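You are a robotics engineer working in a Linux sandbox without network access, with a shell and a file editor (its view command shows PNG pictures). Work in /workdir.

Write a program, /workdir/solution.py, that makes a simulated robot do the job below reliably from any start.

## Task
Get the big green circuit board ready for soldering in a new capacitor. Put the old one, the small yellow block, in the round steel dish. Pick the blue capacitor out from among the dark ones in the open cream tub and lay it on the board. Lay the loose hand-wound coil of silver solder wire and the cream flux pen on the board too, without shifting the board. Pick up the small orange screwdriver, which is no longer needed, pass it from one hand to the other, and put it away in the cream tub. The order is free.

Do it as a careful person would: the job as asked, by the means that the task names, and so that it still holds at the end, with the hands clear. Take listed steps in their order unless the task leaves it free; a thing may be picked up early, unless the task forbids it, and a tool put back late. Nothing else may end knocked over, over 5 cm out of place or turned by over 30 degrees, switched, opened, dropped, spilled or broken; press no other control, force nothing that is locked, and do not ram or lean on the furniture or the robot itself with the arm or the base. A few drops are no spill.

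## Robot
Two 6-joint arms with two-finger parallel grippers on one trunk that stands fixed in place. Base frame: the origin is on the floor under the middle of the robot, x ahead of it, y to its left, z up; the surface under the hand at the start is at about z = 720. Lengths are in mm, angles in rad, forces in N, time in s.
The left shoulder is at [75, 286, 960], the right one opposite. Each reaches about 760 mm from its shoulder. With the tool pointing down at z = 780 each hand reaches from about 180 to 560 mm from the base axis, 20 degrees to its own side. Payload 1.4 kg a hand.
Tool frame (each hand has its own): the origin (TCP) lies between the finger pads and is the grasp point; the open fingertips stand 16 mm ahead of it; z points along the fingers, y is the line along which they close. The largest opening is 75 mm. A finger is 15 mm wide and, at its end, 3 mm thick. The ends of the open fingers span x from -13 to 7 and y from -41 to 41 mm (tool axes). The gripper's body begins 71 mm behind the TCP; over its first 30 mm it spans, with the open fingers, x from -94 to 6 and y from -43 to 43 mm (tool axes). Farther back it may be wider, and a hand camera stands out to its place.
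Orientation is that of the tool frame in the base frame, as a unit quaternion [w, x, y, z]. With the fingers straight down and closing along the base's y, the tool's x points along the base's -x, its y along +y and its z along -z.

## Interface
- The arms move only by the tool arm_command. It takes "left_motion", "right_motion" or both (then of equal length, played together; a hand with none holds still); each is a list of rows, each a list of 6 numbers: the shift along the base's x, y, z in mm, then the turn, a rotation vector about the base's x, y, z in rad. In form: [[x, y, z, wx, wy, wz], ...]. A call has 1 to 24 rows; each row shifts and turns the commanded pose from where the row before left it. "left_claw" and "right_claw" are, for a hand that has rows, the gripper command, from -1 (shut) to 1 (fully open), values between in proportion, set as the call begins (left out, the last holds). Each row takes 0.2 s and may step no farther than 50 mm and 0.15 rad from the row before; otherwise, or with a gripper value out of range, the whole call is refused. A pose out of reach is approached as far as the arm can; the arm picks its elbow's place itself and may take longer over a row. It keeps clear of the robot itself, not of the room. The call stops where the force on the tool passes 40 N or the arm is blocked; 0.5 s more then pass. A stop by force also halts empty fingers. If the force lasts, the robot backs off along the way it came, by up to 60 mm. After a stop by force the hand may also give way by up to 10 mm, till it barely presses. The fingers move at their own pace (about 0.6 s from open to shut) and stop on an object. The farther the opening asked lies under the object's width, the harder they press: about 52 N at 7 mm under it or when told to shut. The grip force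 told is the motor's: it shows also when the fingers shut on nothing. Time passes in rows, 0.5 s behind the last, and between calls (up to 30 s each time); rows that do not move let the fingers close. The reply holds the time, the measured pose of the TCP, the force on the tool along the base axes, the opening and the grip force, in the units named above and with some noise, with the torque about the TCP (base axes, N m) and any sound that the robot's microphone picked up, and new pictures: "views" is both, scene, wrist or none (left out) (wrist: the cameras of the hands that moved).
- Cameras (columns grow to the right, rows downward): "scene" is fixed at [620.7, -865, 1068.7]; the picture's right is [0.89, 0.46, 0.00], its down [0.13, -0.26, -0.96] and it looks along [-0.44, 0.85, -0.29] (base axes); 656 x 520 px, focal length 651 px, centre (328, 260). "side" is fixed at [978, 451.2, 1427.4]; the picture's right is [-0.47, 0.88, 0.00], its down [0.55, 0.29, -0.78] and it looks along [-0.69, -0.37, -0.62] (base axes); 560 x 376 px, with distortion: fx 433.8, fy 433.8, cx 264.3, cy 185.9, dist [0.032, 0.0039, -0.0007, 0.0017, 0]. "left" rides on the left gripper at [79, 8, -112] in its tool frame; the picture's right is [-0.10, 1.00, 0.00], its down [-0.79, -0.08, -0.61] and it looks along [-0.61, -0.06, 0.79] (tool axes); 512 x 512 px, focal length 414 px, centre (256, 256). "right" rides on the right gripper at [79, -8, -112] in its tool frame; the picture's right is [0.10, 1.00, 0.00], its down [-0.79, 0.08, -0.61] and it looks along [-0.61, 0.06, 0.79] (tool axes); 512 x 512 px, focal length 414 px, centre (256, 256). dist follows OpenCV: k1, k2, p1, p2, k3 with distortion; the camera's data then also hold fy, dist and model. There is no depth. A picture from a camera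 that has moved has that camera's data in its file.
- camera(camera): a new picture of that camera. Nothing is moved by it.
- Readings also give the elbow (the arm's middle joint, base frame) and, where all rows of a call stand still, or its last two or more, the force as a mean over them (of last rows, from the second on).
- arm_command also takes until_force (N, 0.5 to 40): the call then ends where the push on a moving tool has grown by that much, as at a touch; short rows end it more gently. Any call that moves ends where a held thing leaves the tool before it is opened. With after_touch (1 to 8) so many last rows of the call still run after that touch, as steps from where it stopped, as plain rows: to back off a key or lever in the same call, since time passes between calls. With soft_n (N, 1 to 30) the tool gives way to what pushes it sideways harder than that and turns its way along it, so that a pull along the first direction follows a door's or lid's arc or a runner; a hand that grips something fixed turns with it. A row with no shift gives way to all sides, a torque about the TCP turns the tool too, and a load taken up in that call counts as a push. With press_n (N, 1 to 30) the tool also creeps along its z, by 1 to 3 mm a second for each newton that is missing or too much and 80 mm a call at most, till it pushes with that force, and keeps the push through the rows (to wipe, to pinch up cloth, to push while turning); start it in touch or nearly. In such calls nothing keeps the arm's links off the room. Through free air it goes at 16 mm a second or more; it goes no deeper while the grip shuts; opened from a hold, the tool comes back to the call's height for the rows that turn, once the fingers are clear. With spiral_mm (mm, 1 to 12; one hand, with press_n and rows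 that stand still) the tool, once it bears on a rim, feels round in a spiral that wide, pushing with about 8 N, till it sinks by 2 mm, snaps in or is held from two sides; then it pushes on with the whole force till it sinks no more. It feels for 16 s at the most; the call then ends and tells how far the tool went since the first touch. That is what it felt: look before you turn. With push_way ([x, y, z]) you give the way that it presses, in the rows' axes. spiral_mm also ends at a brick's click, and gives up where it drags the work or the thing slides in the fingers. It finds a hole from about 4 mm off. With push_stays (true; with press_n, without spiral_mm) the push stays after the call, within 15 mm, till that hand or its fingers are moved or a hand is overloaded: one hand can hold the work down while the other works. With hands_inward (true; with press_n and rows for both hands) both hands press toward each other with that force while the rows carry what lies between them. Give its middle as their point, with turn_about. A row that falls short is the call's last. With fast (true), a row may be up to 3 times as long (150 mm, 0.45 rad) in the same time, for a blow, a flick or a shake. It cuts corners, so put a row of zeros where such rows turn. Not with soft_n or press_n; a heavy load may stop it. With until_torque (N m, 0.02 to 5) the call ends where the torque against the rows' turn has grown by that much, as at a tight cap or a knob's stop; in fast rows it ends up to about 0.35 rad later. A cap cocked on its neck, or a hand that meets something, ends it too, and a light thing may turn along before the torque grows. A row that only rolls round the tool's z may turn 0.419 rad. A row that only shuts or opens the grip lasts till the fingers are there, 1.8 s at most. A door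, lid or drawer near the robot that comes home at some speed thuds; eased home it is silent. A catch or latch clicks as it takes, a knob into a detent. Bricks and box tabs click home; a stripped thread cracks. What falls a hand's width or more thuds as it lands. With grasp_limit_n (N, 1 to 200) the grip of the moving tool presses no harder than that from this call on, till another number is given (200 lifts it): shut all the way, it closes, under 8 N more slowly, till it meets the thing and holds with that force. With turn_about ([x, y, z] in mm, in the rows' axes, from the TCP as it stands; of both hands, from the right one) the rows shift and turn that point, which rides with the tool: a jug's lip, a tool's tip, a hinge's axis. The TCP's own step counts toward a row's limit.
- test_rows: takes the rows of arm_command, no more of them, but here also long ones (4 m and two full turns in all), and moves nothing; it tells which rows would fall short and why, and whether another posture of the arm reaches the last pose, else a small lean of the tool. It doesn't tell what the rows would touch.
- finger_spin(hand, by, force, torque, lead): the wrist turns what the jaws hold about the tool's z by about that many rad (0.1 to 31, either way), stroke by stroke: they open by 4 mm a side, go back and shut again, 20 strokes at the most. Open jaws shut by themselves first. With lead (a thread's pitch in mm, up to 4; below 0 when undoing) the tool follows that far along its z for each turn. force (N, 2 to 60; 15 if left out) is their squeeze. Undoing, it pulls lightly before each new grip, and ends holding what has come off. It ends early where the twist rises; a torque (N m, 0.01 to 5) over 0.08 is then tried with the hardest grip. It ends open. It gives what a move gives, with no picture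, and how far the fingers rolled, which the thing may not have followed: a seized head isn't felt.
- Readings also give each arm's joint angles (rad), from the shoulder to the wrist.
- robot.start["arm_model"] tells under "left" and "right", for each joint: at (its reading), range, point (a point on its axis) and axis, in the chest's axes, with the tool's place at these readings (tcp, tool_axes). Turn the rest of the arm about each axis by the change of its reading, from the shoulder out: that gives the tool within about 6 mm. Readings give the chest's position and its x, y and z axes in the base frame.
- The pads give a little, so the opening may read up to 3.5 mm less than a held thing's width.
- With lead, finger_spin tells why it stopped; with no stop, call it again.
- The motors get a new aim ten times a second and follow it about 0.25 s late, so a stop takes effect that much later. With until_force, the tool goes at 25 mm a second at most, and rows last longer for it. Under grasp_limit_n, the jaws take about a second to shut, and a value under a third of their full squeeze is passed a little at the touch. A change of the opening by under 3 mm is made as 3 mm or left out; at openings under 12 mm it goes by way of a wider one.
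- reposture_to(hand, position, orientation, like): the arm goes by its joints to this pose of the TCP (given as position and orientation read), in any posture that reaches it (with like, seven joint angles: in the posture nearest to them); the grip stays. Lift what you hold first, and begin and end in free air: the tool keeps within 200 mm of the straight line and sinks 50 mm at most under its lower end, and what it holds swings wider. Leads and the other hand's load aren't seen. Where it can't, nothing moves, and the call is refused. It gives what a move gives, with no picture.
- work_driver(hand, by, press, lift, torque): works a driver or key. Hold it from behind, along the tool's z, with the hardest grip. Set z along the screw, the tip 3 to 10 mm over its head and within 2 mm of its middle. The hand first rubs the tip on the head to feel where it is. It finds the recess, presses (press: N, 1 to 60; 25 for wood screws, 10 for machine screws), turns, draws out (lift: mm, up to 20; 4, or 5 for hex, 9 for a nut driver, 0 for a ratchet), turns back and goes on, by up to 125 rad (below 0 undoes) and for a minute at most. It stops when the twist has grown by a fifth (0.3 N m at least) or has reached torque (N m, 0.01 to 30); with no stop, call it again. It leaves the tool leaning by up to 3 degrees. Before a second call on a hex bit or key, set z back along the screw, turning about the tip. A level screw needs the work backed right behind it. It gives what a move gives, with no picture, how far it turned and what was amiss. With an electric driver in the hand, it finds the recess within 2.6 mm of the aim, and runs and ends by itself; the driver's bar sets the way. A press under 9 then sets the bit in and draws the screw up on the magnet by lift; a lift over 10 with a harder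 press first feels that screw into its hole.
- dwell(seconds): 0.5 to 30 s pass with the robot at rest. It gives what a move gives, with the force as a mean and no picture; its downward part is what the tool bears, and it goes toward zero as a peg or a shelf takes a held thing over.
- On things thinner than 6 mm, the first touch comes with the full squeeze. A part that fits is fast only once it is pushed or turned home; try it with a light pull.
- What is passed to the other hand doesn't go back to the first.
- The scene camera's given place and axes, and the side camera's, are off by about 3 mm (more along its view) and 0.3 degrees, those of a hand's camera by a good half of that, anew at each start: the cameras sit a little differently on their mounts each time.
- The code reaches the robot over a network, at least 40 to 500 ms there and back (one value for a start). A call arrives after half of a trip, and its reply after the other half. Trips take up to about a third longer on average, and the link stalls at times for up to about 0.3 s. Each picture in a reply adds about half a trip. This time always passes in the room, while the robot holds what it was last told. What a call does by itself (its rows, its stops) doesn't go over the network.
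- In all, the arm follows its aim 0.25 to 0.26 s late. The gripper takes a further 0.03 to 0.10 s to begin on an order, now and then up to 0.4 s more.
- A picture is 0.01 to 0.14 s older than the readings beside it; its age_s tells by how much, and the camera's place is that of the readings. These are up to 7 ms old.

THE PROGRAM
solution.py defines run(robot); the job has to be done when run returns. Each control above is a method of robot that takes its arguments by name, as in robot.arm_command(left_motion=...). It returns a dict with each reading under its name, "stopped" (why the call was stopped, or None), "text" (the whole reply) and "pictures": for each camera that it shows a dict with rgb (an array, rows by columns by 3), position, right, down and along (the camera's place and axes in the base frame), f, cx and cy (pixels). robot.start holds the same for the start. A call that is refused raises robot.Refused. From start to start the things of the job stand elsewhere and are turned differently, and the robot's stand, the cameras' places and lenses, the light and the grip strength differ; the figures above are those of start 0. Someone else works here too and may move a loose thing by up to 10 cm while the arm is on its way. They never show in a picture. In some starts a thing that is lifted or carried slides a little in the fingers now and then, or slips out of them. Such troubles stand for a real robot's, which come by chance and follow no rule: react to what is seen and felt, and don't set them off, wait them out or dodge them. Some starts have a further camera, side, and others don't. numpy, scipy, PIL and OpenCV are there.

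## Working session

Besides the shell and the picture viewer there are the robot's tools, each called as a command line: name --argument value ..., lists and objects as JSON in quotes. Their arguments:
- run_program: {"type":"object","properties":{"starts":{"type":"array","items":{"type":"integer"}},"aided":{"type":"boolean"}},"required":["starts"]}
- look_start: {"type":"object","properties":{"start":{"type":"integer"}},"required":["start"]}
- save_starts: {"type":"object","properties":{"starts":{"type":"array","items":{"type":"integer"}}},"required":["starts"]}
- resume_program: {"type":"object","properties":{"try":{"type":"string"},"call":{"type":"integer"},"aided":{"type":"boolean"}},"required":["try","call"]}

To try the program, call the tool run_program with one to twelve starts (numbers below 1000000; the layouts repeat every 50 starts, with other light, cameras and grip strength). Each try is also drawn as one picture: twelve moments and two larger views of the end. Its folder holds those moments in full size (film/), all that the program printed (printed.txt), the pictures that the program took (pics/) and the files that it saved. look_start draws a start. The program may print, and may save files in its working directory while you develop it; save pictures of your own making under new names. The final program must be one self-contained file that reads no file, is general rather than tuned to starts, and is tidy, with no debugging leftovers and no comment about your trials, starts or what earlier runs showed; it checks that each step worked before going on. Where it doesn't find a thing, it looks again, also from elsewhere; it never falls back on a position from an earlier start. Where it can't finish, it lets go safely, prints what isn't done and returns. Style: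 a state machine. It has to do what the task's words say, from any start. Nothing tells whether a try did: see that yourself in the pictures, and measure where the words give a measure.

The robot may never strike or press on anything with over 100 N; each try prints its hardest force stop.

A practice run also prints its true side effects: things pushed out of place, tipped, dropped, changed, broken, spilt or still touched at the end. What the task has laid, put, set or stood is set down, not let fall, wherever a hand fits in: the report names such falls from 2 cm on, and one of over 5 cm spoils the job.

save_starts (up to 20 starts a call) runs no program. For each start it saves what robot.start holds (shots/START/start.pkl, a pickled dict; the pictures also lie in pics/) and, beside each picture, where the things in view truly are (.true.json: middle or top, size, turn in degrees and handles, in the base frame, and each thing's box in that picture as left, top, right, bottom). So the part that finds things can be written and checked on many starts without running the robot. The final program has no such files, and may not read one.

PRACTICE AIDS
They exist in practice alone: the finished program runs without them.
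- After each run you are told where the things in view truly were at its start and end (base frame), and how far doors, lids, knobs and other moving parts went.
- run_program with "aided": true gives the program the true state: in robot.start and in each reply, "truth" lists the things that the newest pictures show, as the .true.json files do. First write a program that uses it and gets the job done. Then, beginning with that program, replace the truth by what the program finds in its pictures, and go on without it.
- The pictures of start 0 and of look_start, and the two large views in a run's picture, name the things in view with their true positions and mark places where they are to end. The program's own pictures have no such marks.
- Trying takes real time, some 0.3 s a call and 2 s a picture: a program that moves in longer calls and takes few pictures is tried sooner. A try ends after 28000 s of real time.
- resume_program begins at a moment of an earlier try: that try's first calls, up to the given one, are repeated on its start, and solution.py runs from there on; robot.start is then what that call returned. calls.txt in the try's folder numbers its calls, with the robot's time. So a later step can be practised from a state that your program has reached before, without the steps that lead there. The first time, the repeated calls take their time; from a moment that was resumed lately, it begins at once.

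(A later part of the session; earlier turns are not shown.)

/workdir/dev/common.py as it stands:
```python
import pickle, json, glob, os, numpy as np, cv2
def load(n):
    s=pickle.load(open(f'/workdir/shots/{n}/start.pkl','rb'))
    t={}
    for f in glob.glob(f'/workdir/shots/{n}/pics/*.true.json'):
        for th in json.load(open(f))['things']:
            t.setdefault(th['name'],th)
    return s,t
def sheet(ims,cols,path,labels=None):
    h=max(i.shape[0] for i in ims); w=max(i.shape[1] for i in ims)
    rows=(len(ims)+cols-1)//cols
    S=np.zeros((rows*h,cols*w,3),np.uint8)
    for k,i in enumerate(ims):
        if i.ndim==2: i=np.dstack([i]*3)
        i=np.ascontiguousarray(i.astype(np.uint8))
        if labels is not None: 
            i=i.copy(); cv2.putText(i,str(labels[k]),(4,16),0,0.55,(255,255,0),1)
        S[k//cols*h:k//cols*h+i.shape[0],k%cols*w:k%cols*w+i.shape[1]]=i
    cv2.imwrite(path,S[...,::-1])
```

View /workdir/dev/a.png

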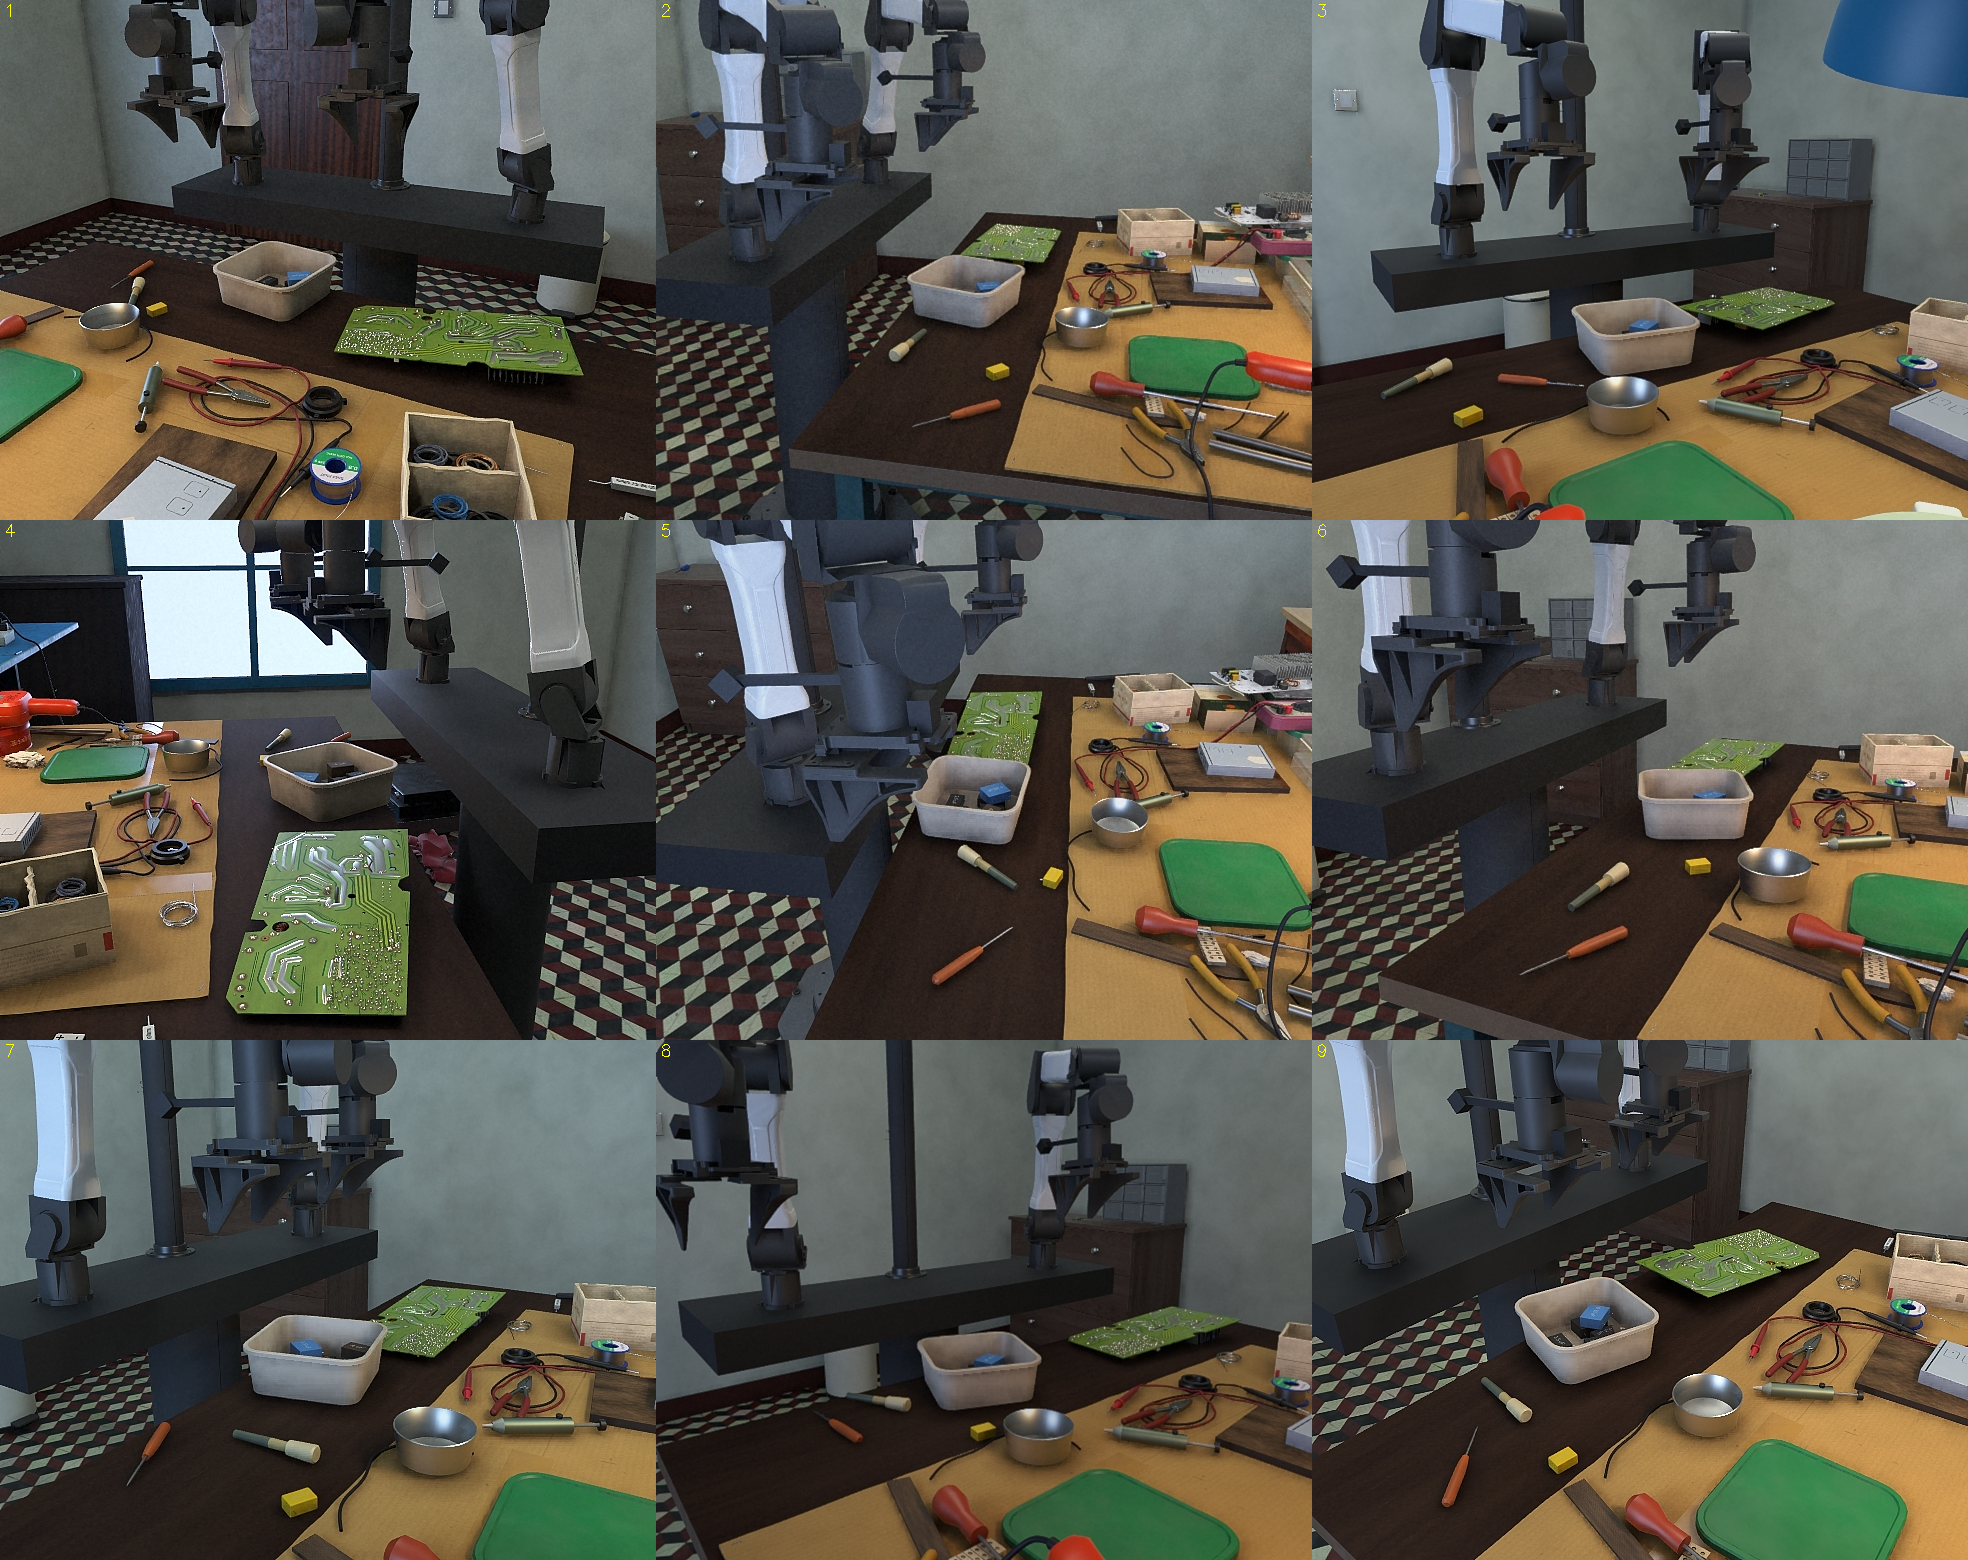

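View /workdir/dev/b.png

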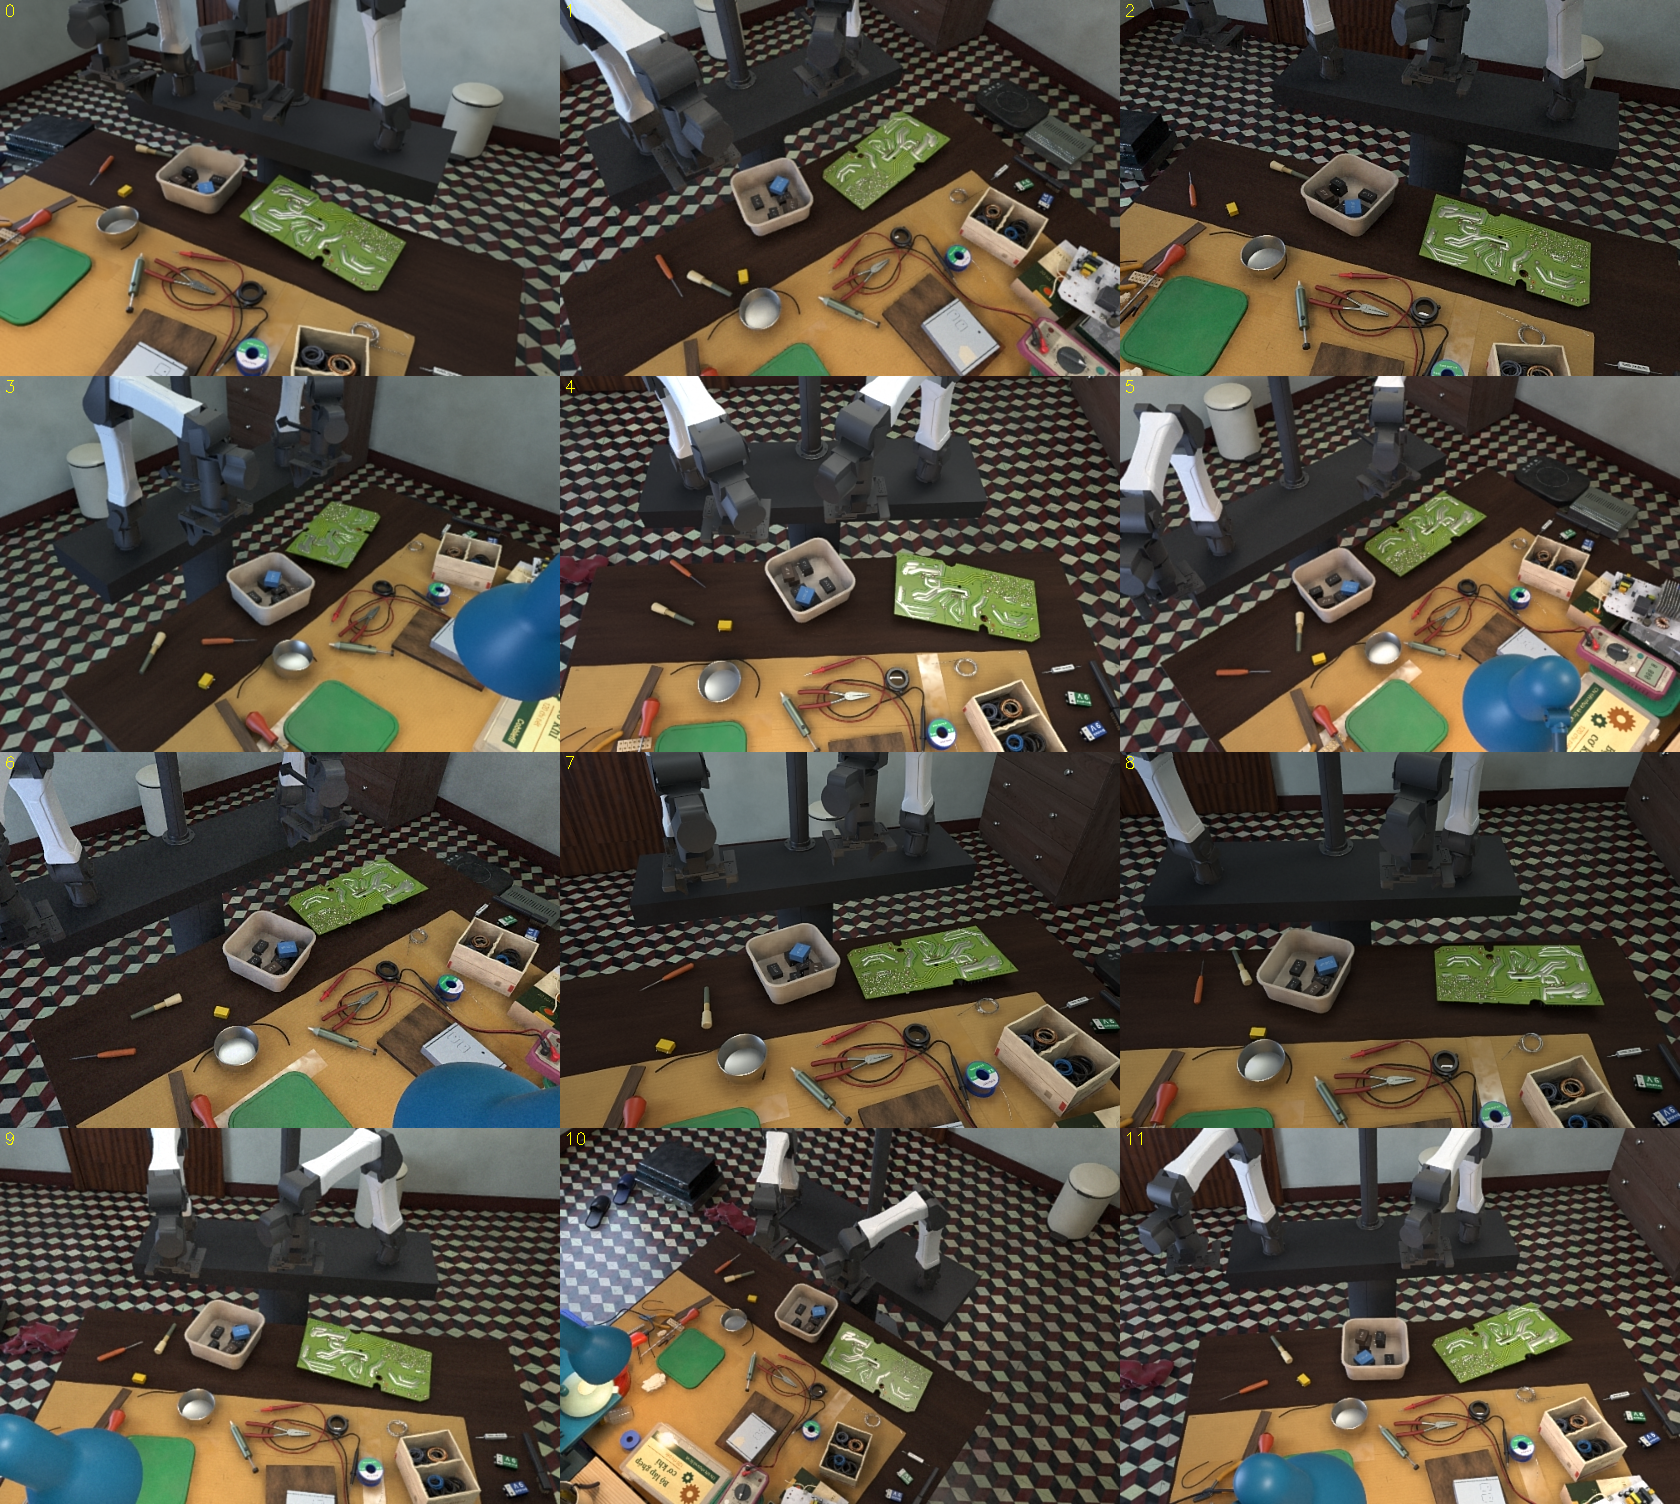

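View /workdir/dev/c.png

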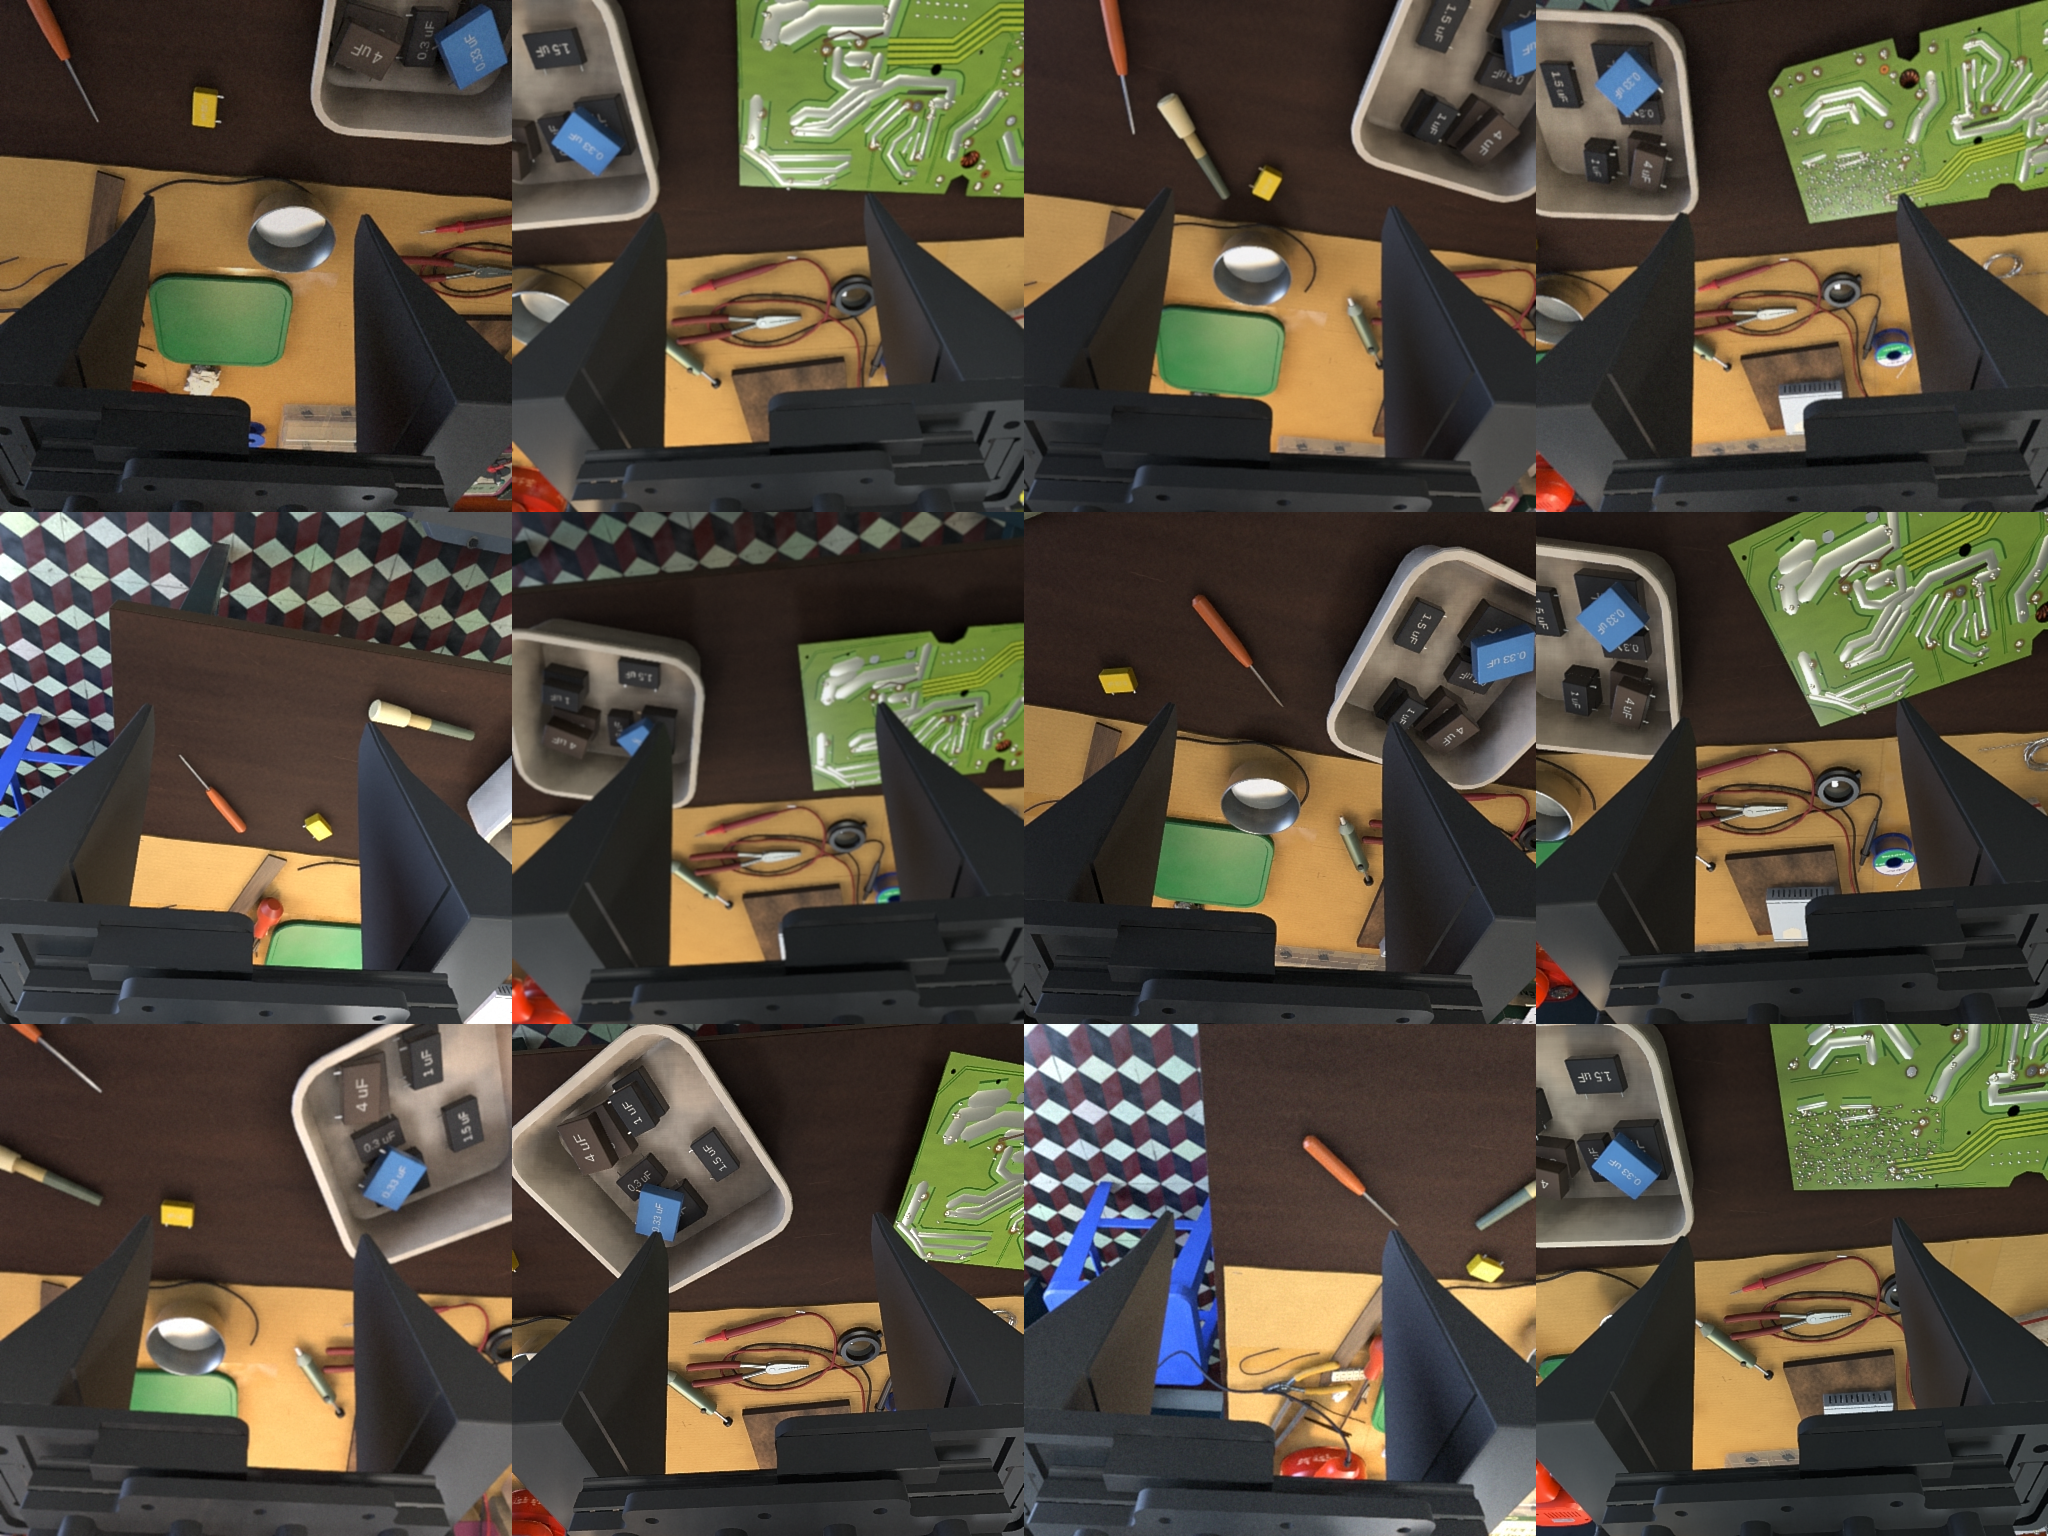

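```bash
cd /workdir/dev; cat > kin.py <<'E'
import numpy as np
from scipy.spatial.transform import Rotation as Rot
def rotv(v):
    v=np.asarray(v,float); a=np.linalg.norm(v)
    if a<1e-12: return np.eye(3)
    x,y,z=v/a; K=np.array([[0,-z,y],[z,0,-x],[-y,x,0]])
    return np.eye(3)+np.sin(a)*K+(1-np.cos(a))*K@K
def logr(R): return Rot.from_matrix(R).as_rotvec()
def q2R(q): return Rot.from_quat([q[1],q[2],q[3],q[0]]).as_matrix()
DOWN=np.diag([-1.,1,-1])
J=[0,1,3,4,5,6]
class Model:
    def __init__(s,start,h):
        m=start['arm_model'][h]
        C=np.array(start['chest axes']).T; c=np.array(start['chest position'])
        s.at=np.array(m['at'])[J]; s.rng=np.array(m['range'])[J]
        s.pt=np.array(m['point'])[J]@C.T+c; ax=np.array(m['axis'])[J]@C.T
        s.ax=ax/np.linalg.norm(ax,axis=1)[:,None]
        s.tcp=C@np.array(m['tcp'])+c; s.R=Rot.from_matrix(C@np.array(m['tool_axes']).T).as_matrix()
    def fk(s,q,full=False):
        R=np.eye(3); t=np.zeros(3); P=[];A=[]
        for i in range(6):
            P.append(R@s.pt[i]+t);A.append(R@s.ax[i])
            Ri=rotv(s.ax[i]*(q[i]-s.at[i]))
            t=t+R@(s.pt[i]-Ri@s.pt[i]); R=R@Ri
        if full: return R@s.tcp+t,R@s.R,np.array(P),np.array(A)
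        return R@s.tcp+t,R@s.R
    def ik(s,p,R,q=None,it=40):
        q=np.array(s.at if q is None else q,float)
        for _ in range(it):
            p0,R0,P,A=s.fk(q,True)
            e=np.r_[(p-p0)/200,logr(R@R0.T)]
            if np.abs(e).max()<1e-4: break
            Jm=np.vstack([np.cross(A,p0-P).T/200,A.T])
            d=Jm.T@np.linalg.solve(Jm@Jm.T+1e-3*np.eye(6),e)
            d*=min(1,0.5/np.abs(d).max())
            q=np.clip(q+d,s.rng[:,0],s.rng[:,1])
        return q,np.abs(e).max()
E
python3 -c "
from common import *; from kin import *
np.set_printoptions(precision=3,suppress=True,linewidth=150)
s,t=load(0)
for h in ('left','right'):
    M=Model(s,h)
    p,R,P,A=M.fk([0,0,np.pi/2,0,np.pi/2,0],True); print(p,R,P,A,sep='\n')
    for n in range(1,6):
        s2,_=load(n); p,R=M.fk(np.array(s2[h+'_joint angles'])[J]); print(p-s2[h+'_position'],logr(R@q2R(s2[h+'_orientation']).T))
        c=s2['pictures'][h]; Rt=q2R(s2[h+'_orientation']); print('   cam',Rt.T@(c['position']-s2[h+'_position']),Rt.T@c['along'],c['f'],c['cx'],c.get('dist'))
M=Model(s,'right')
for z in (735,760,800,900,1000,1100):
  o=[]
  for tilt in (-20,-10,0,10,20,30,45,60):
    ok=[r for r in range(100,800,10) if M.ik(np.array([60+r,-300,z]),rotv([0,-np.radians(tilt),0])@DOWN)[1]<2e-3]
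    o.append((tilt,min(ok),max(ok)) if ok else None)
  print(z,o)
"
```

```text
[ 565.343  299.763 1239.95 ]
[[ 0.  0.  1.]
 [ 0.  1. -0.]
 [-1.  0.  0.]]
[[  60.06   299.888  919.   ]
 [  80.081  299.888  959.9  ]
 [  80.05   299.931 1223.905]
 [ 325.036  299.838 1283.87 ]
 [ 399.014  299.833 1323.397]
 [ 434.341  299.811 1283.873]]
[[ 0.  0. -1.]
 [ 0.  1.  0.]
 [ 0.  1.  0.]
 [ 0.  1.  0.]
 [-0.  0.  1.]
 [-1.  0. -0.]]
[-0.024 -0.309  0.248] [-0.001 -0.001 -0.   ]
   cam [  79.099    7.4   -112.936] [-0.608 -0.061  0.792] 413.5 256.0 None
[ 0.155 -0.274 -0.257] [-0.     0.    -0.002]
   cam [  79.033    7.682 -112.636] [-0.608 -0.061  0.792] 413.5 256.0 None
[0.567 0.179 0.04 ] [-0.001 -0.002  0.001]
   cam [  79.061    7.758 -112.734] [-0.609 -0.06   0.791] 413.5 256.0 None
[ 0.004 -0.232 -0.347] [ 0.  0. -0.]
   cam [  78.732    7.983 -112.833] [-0.609 -0.06   0.791] 413.5 256.0 None
[-0.07  -0.15  -0.449] [ 0.001 -0.001 -0.   ]
   cam [  78.943    8.266 -112.694] [-0.608 -0.061  0.791] 413.5 256.0 None
[ 565.263 -300.225 1239.964]
[[ 0.  0.  1.]
 [-0.  1. -0.]
 [-1. -0.  0.]]
[[  59.94  -300.112  919.   ]
 [  79.93  -300.086  959.9  ]
 [  79.976 -300.071 1223.934]
 [ 324.926 -300.165 1283.94 ]
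 [ 398.979 -300.118 1323.465]
 [ 434.228 -300.203 1283.976]]
[[ 0.  0.  1.]
 [ 0.  1.  0.]
 [ 0.  1. -0.]
 [ 0.  1.  0.]
 [ 0. -0. -1.]
 [ 1. -0.  0.]]
[ 0.453 -0.206  0.313] [-0.002 -0.002  0.001]
   cam [  77.536   -8.062 -111.879] [-0.608  0.059  0.792] 413.5 256.0 None
[-0.076 -0.222  0.222] [ 0.001  0.    -0.   ]
   cam [  78.942   -9.088 -112.007] [-0.609  0.061  0.791] 413.5 256.0 None
[-0.225  0.262 -0.198] [-0.001 -0.002  0.002]
   cam [  79.005   -8.689 -111.496] [-0.609  0.059  0.791] 413.5 256.0 None
[-0.374  0.188 -0.106] [ 0.002  0.001 -0.   ]
   cam [  79.684   -7.138 -112.115] [-0.609  0.06   0.791] 413.5 256.0 None
[-0.14  -0.112  0.009] [-0.002  0.    -0.   ]
   cam [  80.084   -7.501 -111.973] [-0.607  0.059  0.792] 413.5 256.0 None
735 [(-20, 100, 400), (-10, 100, 450), (0, 100, 490), (10, 110, 530), (20, 150, 570), (30, 190, 610), (45, 250, 670), (60, 340, 710)]
760 [(-20, 100, 400), (-10, 100, 450), (0, 100, 490), (10, 100, 530), (20, 140, 570), (30, 190, 610), (45, 250, 670), (60, 320, 720)]
800 [(-20, 100, 390), (-10, 100, 440), (0, 100, 480), (10, 100, 520), (20, 100, 570), (30, 150, 610), (45, 240, 670), (60, 300, 720)]
900 [(-20, 100, 330), (-10, 100, 390), (0, 100, 450), (10, 100, 500), (20, 100, 540), (30, 100, 590), (45, 110, 650), (60, 180, 710)]
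1000 [None, (-10, 150, 220), (0, 100, 350), (10, 100, 430), (20, 100, 490), (30, 100, 540), (45, 100, 610), (60, 110, 680)]
1100 [None, None, None, None, (20, 190, 360), (30, 120, 450), (45, 100, 540), (60, 100, 620)]
```

```bash
cd /workdir/dev; cat > exp_head.py <<'E'
import pickle,time
LOG=[]
class Bot:
    def __init__(s,robot):
        s.r=robot; s.last=robot.start; LOG.append(('start',{},robot.start))
        s.M={h:Model(robot.start,h) for h in ('left','right')}
        s.cmd={h:s.pose(h) for h in ('left','right')}
    def pose(s,h): return np.array(s.last[h+'_position']),q2R(s.last[h+'_orientation'])
    def call(s,name,**k):
        r=getattr(s.r,name)(**k); 
        LOG.append((name,dict(k,cmd=dict(s.cmd)),r))
        if 'left_position' in r: s.last=r
        return r
    def go(s,T,step=30,hold=1,**k):
        n=1
        for h,(p,R) in T.items():
            p0,R0=s.cmd[h]; n=max(n,int(np.ceil(np.linalg.norm(p-p0)/step)),int(np.ceil(np.linalg.norm(logr(R@R0.T))/0.14)))
        for h,(p,R) in T.items():
            p0,R0=s.cmd[h]; k[h+'_motion']=[list(np.r_[p-p0,logr(R@R0.T)]/n)]*n+[[0]*6]*hold
            s.cmd[h]=(np.array(p,float),R)
        r=s.call('arm_command',**k)
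        for h in T:
            p,R=s.pose(h)
            print(h,'t',r['time_s'],'cmd',s.cmd[h][0].round(0),'err',(p-s.cmd[h][0]).round(1),np.degrees(logr(R@s.cmd[h][1].T)).round(1),'F',r[h+'_wrist_force'],'w',r[h+'_gripper_width'],r['stopped'])
        return r
def ori(h,p,tilt,roll):
    b=np.array([60,300 if h=='left' else -300]); az=np.arctan2(p[1]-b[1],p[0]-b[0])
    return rotv([0,0,az])@rotv([0,-np.radians(tilt),0])@rotv([0,0,np.radians(roll)])@DOWN
def save(): pickle.dump(LOG,open('log.pkl','wb'))
E
cat > exp1.py <<'E'
def run(robot):
    b=Bot(robot)
    L=[(350,250,950,0,0),(400,250,880,0,0),(400,250,880,0,60),(400,250,880,0,-60),(400,250,880,20,0),(350,250,820,0,0),(300,200,900,-15,0),(500,300,880,20,0),(540,350,860,25,40),(450,150,880,10,30),(300,350,880,0,-30),(350,250,950,0,0)]
    R=[(350,-300,950,0,0),(450,-300,880,0,0),(450,-300,880,0,60),(450,-300,880,0,-60),(450,-300,880,20,0),(420,-300,820,0,0),(300,-350,900,-15,0),(520,-220,880,20,0),(540,-220,860,25,40),(450,-200,880,10,-30),(350,-400,880,0,30),(350,-300,950,0,0)]
    try:
        for l,r in zip(L,R):
            x=b.go({'left':(np.array(l[:3],float),ori('left',l,*l[3:])),'right':(np.array(r[:3],float),ori('right',r,*r[3:]))},views='both')
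        print(x['text']); print(list(x['pictures']))
        x=b.call('camera',camera='side'); print(x['text'], list(x))
        x=b.call('test_rows',left_motion=[[400,0,0,0,0,0]]); print(x['text'], list(x))
    finally: save()
E
cat kin.py exp_head.py exp1.py > ../solution.py
```

```text
(no output)
```

run_program --starts '[0]' --aided true

```text
start 0: the program ran to its end; ended at 29 s after 14 calls; force stops 0; side effects: none; picture: runs/003_start0/film.png
truly, at the start (base frame, mm): yellow film capacitor middle [381.0, -271.0, 727.0], turned -3.0 degrees; steel dish middle [497.0, -177.0, 745.0], turned 11.0 degrees; blue film capacitor middle [305.0, -71.0, 752.0], turned -138.0 degrees; green circuit board middle [289.0, 226.0, 731.0], turned 172.0 degrees; hand coil of solder middle [489.0, 421.0, 728.0], turned 95.0 degrees; flux pen middle [205.0, -319.0, 728.0], turned 99.0 degrees; orange screwdriver middle [342.0, -389.0, 726.0], turned 18.0 degrees; open parts tub middle [275.0, -102.0, 755.0], turned -178.0 degrees; brown four microfarad capacitor middle [313.0, -151.0, 755.0], turned -106.0 degrees; black one microfarad capacitor middle [263.0, -152.0, 752.0], turned -96.0 degrees; brown five microfarad capacitor middle [304.0, -149.0, 734.0], turned -98.0 degrees; black two microfarad capacitor middle [259.0, -155.0, 733.0], turned -93.0 degrees; black point-three microfarad capacitor middle [306.0, -102.0, 732.0], turned -176.0 degrees; black eight microfarad capacitor middle [299.0, -61.0, 733.0], turned -178.0 degrees; black wire offcut middle [473.0, -214.0, 726.0]; black one-point-five microfarad capacitor middle [236.0, -84.0, 730.0], turned -88.0 degrees
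truly, at the end (base frame, mm): yellow film capacitor middle [381.0, -271.0, 727.0], turned -3.0 degrees; steel dish middle [497.0, -177.0, 745.0], turned 11.0 degrees; blue film capacitor middle [305.0, -71.0, 752.0], turned -138.0 degrees; green circuit board middle [289.0, 226.0, 731.0], turned 172.0 degrees; hand coil of solder middle [489.0, 421.0, 728.0], turned 95.0 degrees; flux pen middle [205.0, -319.0, 728.0], turned 99.0 degrees; orange screwdriver middle [342.0, -389.0, 726.0], turned 18.0 degrees; open parts tub middle [275.0, -102.0, 755.0], turned -178.0 degrees; brown four microfarad capacitor middle [313.0, -151.0, 755.0], turned -106.0 degrees; black one microfarad capacitor middle [263.0, -152.0, 752.0], turned -96.0 degrees; brown five microfarad capacitor middle [304.0, -149.0, 734.0], turned -98.0 degrees; black wire offcut middle [473.0, -214.0, 726.0]; black two microfarad capacitor middle [259.0, -155.0, 733.0], turned -93.0 degrees; ring magnifier middle [516.0, 172.0, 732.0], turned -90.0 degrees; black point-three microfarad capacitor middle [306.0, -102.0, 732.0], turned -176.0 degrees; red screwdriver middle [663.0, -368.0, 736.0], turned -6.0 degrees
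truly, parts that move: long-nose pliers handle turns from 0 (shut) to 32 (open) degrees: -0 at the start, -0 to -0 on the way, -0 at the end
1.2] [-0.1 -0.5 -0.2] F [-3.5, -0.2, -0.3] w 74.9 None
left t 16.4 cmd [300. 200. 900.] err [-1.   0.4 -2.9] [-0.1  0.1  0.3] F [-1.0, 0.6, -1.4] w 74.9 None
right t 16.4 cmd [ 300. -350.  900.] err [ 3.5  1.  -3. ] [ 0.2  0.  -0.1] F [3.5, -0.8, 0.3] w 74.9 None
left t 19.1 cmd [500. 300. 880.] err [-1.9  1.4  1.3] [ 0.6 -0.  -0.4] F [-4.8, 0.0, 0.1] w 74.9 None
right t 19.1 cmd [ 520. -220.  880.] err [-2.9 -1.2  2.2] [ 0.8  0.1 -0.3] F [-4.1, -0.5, -1.0] w 74.9 None
left t 21.2 cmd [540. 350. 860.] err [ 0.8 -1.2  5.7] [ 0.5 -0.6 -0.3] F [-0.7, -1.0, 1.7] w 74.9 None
right t 21.2 cmd [ 540. -220.  860.] err [-0.1 -1.3  2.2] [ 0.5  0.  -0.3] F [-0.7, 0.6, 0.6] w 74.9 None
left t 24.0 cmd [450. 150. 880.] err [-0.7 -1.4  2.9] [-0.6 -0.5  0.3] F [-2.8, 1.2, 0.1] w 74.9 None
right t 24.0 cmd [ 450. -200.  880.] err [ 0.2  0.3 -3.5] [-0.4  0.1  0.5] F [7.6, 2.3, -1.0] w 74.9 None
left t 26.7 cmd [300. 350. 880.] err [ 0.9 -0.4 -1.4] [-0.2  0.1  0.4] F [2.9, -0.4, 0.5] w 74.9 None
right t 26.7 cmd [ 350. -400.  880.] err [ 1.   2.2 -2.6] [ 0.4 -0.1 -0.1] F [6.0, -0.6, -1.5] w 74.9 None
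left t 28.6 cmd [350. 250. 950.] err [-0.5  0.2  0.5] [-0.3 -0.3 -0.1] F [-4.7, 1.4, -2.3] w 74.9 None
right t 28.6 cmd [ 350. -300.  950.] err [-3.2 -0.2 -6.2] [0.5 1.  0.2] F [-0.2, -0.8, -3.5] w 74.9 None
time_s: 28.6
left_position: [349.5, 250.2, 950.5]
left_orientation: [0.003, 0.086, 0.996, -0.002]
left_wrist_force: [-4.7, 1.4, -2.3]
left_wrist_torque: [-0.1, -0.04, -0.06]
left_gripper_width: 74.9
left_finger_force: 0.0
left_joint angles: [0.169, 0.25, 0.0, 1.66, 1.227, 1.567, -0.003]
left_elbow: [144.0, 286.1, 1215.9]
right_position: [346.8, -300.2, 943.8]
right_orientation: [-0.009, -0.002, 1.0, 0.004]
right_wrist_force: [-0.2, -0.8, -3.5]
right_wrist_torque: [0.01, -0.04, 0.04]
right_gripper_width: 74.9
right_finger_force: 0.0
right_joint angles: [-0.003, 0.25, 0.0, 1.691, 1.22, 1.562, -0.007]
right_elbow: [144.9, -300.2, 1215.9]
left joints allow a turn about the tool's z of: [2.094, -2.094]
right joints allow a turn about the tool's z of: [2.094, -2.094]
chest position: [-0.0, -0.1, 959.9]
chest axes: [[1.0, 0.0, 0.0], [0.0, 1.0, 0.0], [0.0, 0.0, 1.0]]
['scene', 'right', 'left']
taken ['stopped', 'text', 'taken', 'truth', 'pictures']
left hand would fall short: row 1 (row 1: joint 4 at its end (1 is at the shoulder); short by 276.0 mm and 0.0 rad; no clear posture reaches the last pose from here) ['stopped', 'text', 'left hand would fall short', 'truth', 'pictures']
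```

```bash
cd /workdir; ls
```

```text
dev
pics
runs
shots
solution.py
start0
```

```bash
cd /workdir; ls runs/003_start0; head -14 runs/003_start0/printed.txt; head -5 runs/003_start0/calls.txt; cd dev; python3 -c "
from common import *
L=pickle.load(open('../runs/003_start0/log.pkl','rb'))
ims=[cv2.resize(r['pictures'][h]['rgb'],(320,320),interpolation=cv2.INTER_AREA) for h in ('left','right') for n,k,r in L[1:13]]
sheet(ims,6,'a.png',list(range(1,13))*2)
print(type(L[3][2]['truth'])); print(str(L[3][2]['truth'])[:1500])
"
```

```text
calls.txt
film
film.png
log.pkl
pics
printed.txt
solution.py
left t 2.2 cmd [350. 250. 950.] err [-2.9 -1.6  0. ] [0.2 0.4 0.4] F [-4.1, 0.7, -1.5] w 74.9 None
right t 2.2 cmd [ 350. -300.  950.] err [-0.7  0.3  3.9] [-0.2 -0.3  0.1] F [-1.1, 0.7, 1.1] w 74.9 None
left t 4.0 cmd [400. 250. 880.] err [-2.3 -1.1  1.5] [ 0.   0.5 -0.1] F [-3.8, 1.1, -1.3] w 74.9 None
right t 4.0 cmd [ 450. -300.  880.] err [-2.8  0.1  1.5] [-0.2  0.3  0.1] F [-4.8, 0.9, -0.3] w 74.9 None
left t 6.5 cmd [400. 250. 880.] err [-0.2 -0.2 -2.8] [ 0.1  0.8 -0.3] F [4.3, -0.7, -0.6] w 74.9 None
right t 6.5 cmd [ 450. -300.  880.] err [-0.2 -0.7 -3.9] [-0.1  0.6 -0.5] F [1.2, 0.3, -0.7] w 74.9 None
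left t 10.4 cmd [400. 250. 880.] err [ 0.   1.  -3.4] [0.1 0.5 0.5] F [4.3, -0.4, -0.3] w 74.9 None
right t 10.4 cmd [ 450. -300.  880.] err [ 0.1  1.6 -3.5] [0.  0.8 0.7] F [4.7, 0.2, 0.0] w 74.9 None
left t 12.9 cmd [400. 250. 880.] err [ 0.1 -2.  -1.8] [ 0.   0.9 -0.5] F [3.8, -1.4, 0.0] w 74.9 None
right t 12.9 cmd [ 450. -300.  880.] err [ 0.6 -1.7 -2.3] [-0.3  0.3 -0.5] F [2.4, -0.5, -0.5] w 74.9 None
left t 14.3 cmd [350. 250. 820.] err [-0.1  1.   1.6] [-0.3 -0.3  0.3] F [-2.4, 1.3, 0.3] w 74.9 None
right t 14.3 cmd [ 420. -300.  820.] err [-0.3 -1.4  1.2] [-0.1 -0.5 -0.2] F [-3.5, -0.2, -0.3] w 74.9 None
left t 16.4 cmd [300. 200. 900.] err [-1.   0.4 -2.9] [-0.1  0.1  0.3] F [-1.0, 0.6, -1.4] w 74.9 None
right t 16.4 cmd [ 300. -350.  900.] err [ 3.5  1.  -3. ] [ 0.2  0.  -0.1] F [3.5, -0.8, 0.3] w 74.9 None
1 2.2 s arm_command
2 4.0 s arm_command
3 6.5 s arm_command
4 10.4 s arm_command
5 12.9 s arm_command
<class 'list'>
[{'name': 'yellow film capacitor', 'centre': [381.0, -271.0, 727.0], 'size': [30.0, 20.0, 14.0], 'yaw': -3.0, 'tilt': 0, 'foot_top_z': [720.0, 734.0]}, {'name': 'steel dish', 'centre': [497.0, -177.0, 745.0], 'size': [90.0, 88.0, 40.0], 'yaw': 11.0, 'tilt': 1, 'foot_top_z': [724.0, 766.0]}, {'name': 'blue film capacitor', 'centre': [305.0, -71.0, 752.0], 'size': [44.0, 36.0, 18.0], 'yaw': -138.0, 'tilt': 0, 'foot_top_z': [743.0, 761.0]}, {'name': 'green circuit board', 'centre': [289.0, 226.0, 731.0], 'size': [180.0, 350.0, 32.0], 'yaw': 172.0, 'tilt': 5, 'foot_top_z': [698.0, 763.0]}, {'name': 'hand coil of solder', 'centre': [489.0, 421.0, 728.0], 'size': [101.0, 44.0, 8.0], 'yaw': 95.0, 'tilt': 0, 'foot_top_z': [724.0, 732.0]}, {'name': 'flux pen', 'centre': [205.0, -319.0, 728.0], 'size': [115.0, 20.0, 21.0], 'yaw': 99.0, 'tilt': 3, 'foot_top_z':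 [715.0, 741.0]}, {'name': 'orange screwdriver', 'centre': [342.0, -389.0, 726.0], 'size': [131.0, 12.0, 13.0], 'yaw': 18.0, 'tilt': 0, 'foot_top_z': [720.0, 733.0]}, {'name': 'open parts tub', 'centre': [275.0, -102.0, 755.0], 'size': [176.0, 177.0, 70.0], 'yaw': -178.0, 'tilt': 0, 'foot_top_z': [720.0, 789.0]}, {'name': 'black wire offcut', 'centre': [473.0, -214.0, 726.0], 'corners': [[540.0, -140.0, 726.0], [484.0, -141.0, 726.0], [468.0, -313.0, 726.0], [480.0, -333.0, 726.0]], 'top_z': 726.0}, {'name': 'red screwdriver', 'centre': [663.0, -368.0, 736.0], 'size': [250.0, 32.0, 34.0], 'yaw': -6.0, 'tilt': 3, 'foot_top_z': [713
```

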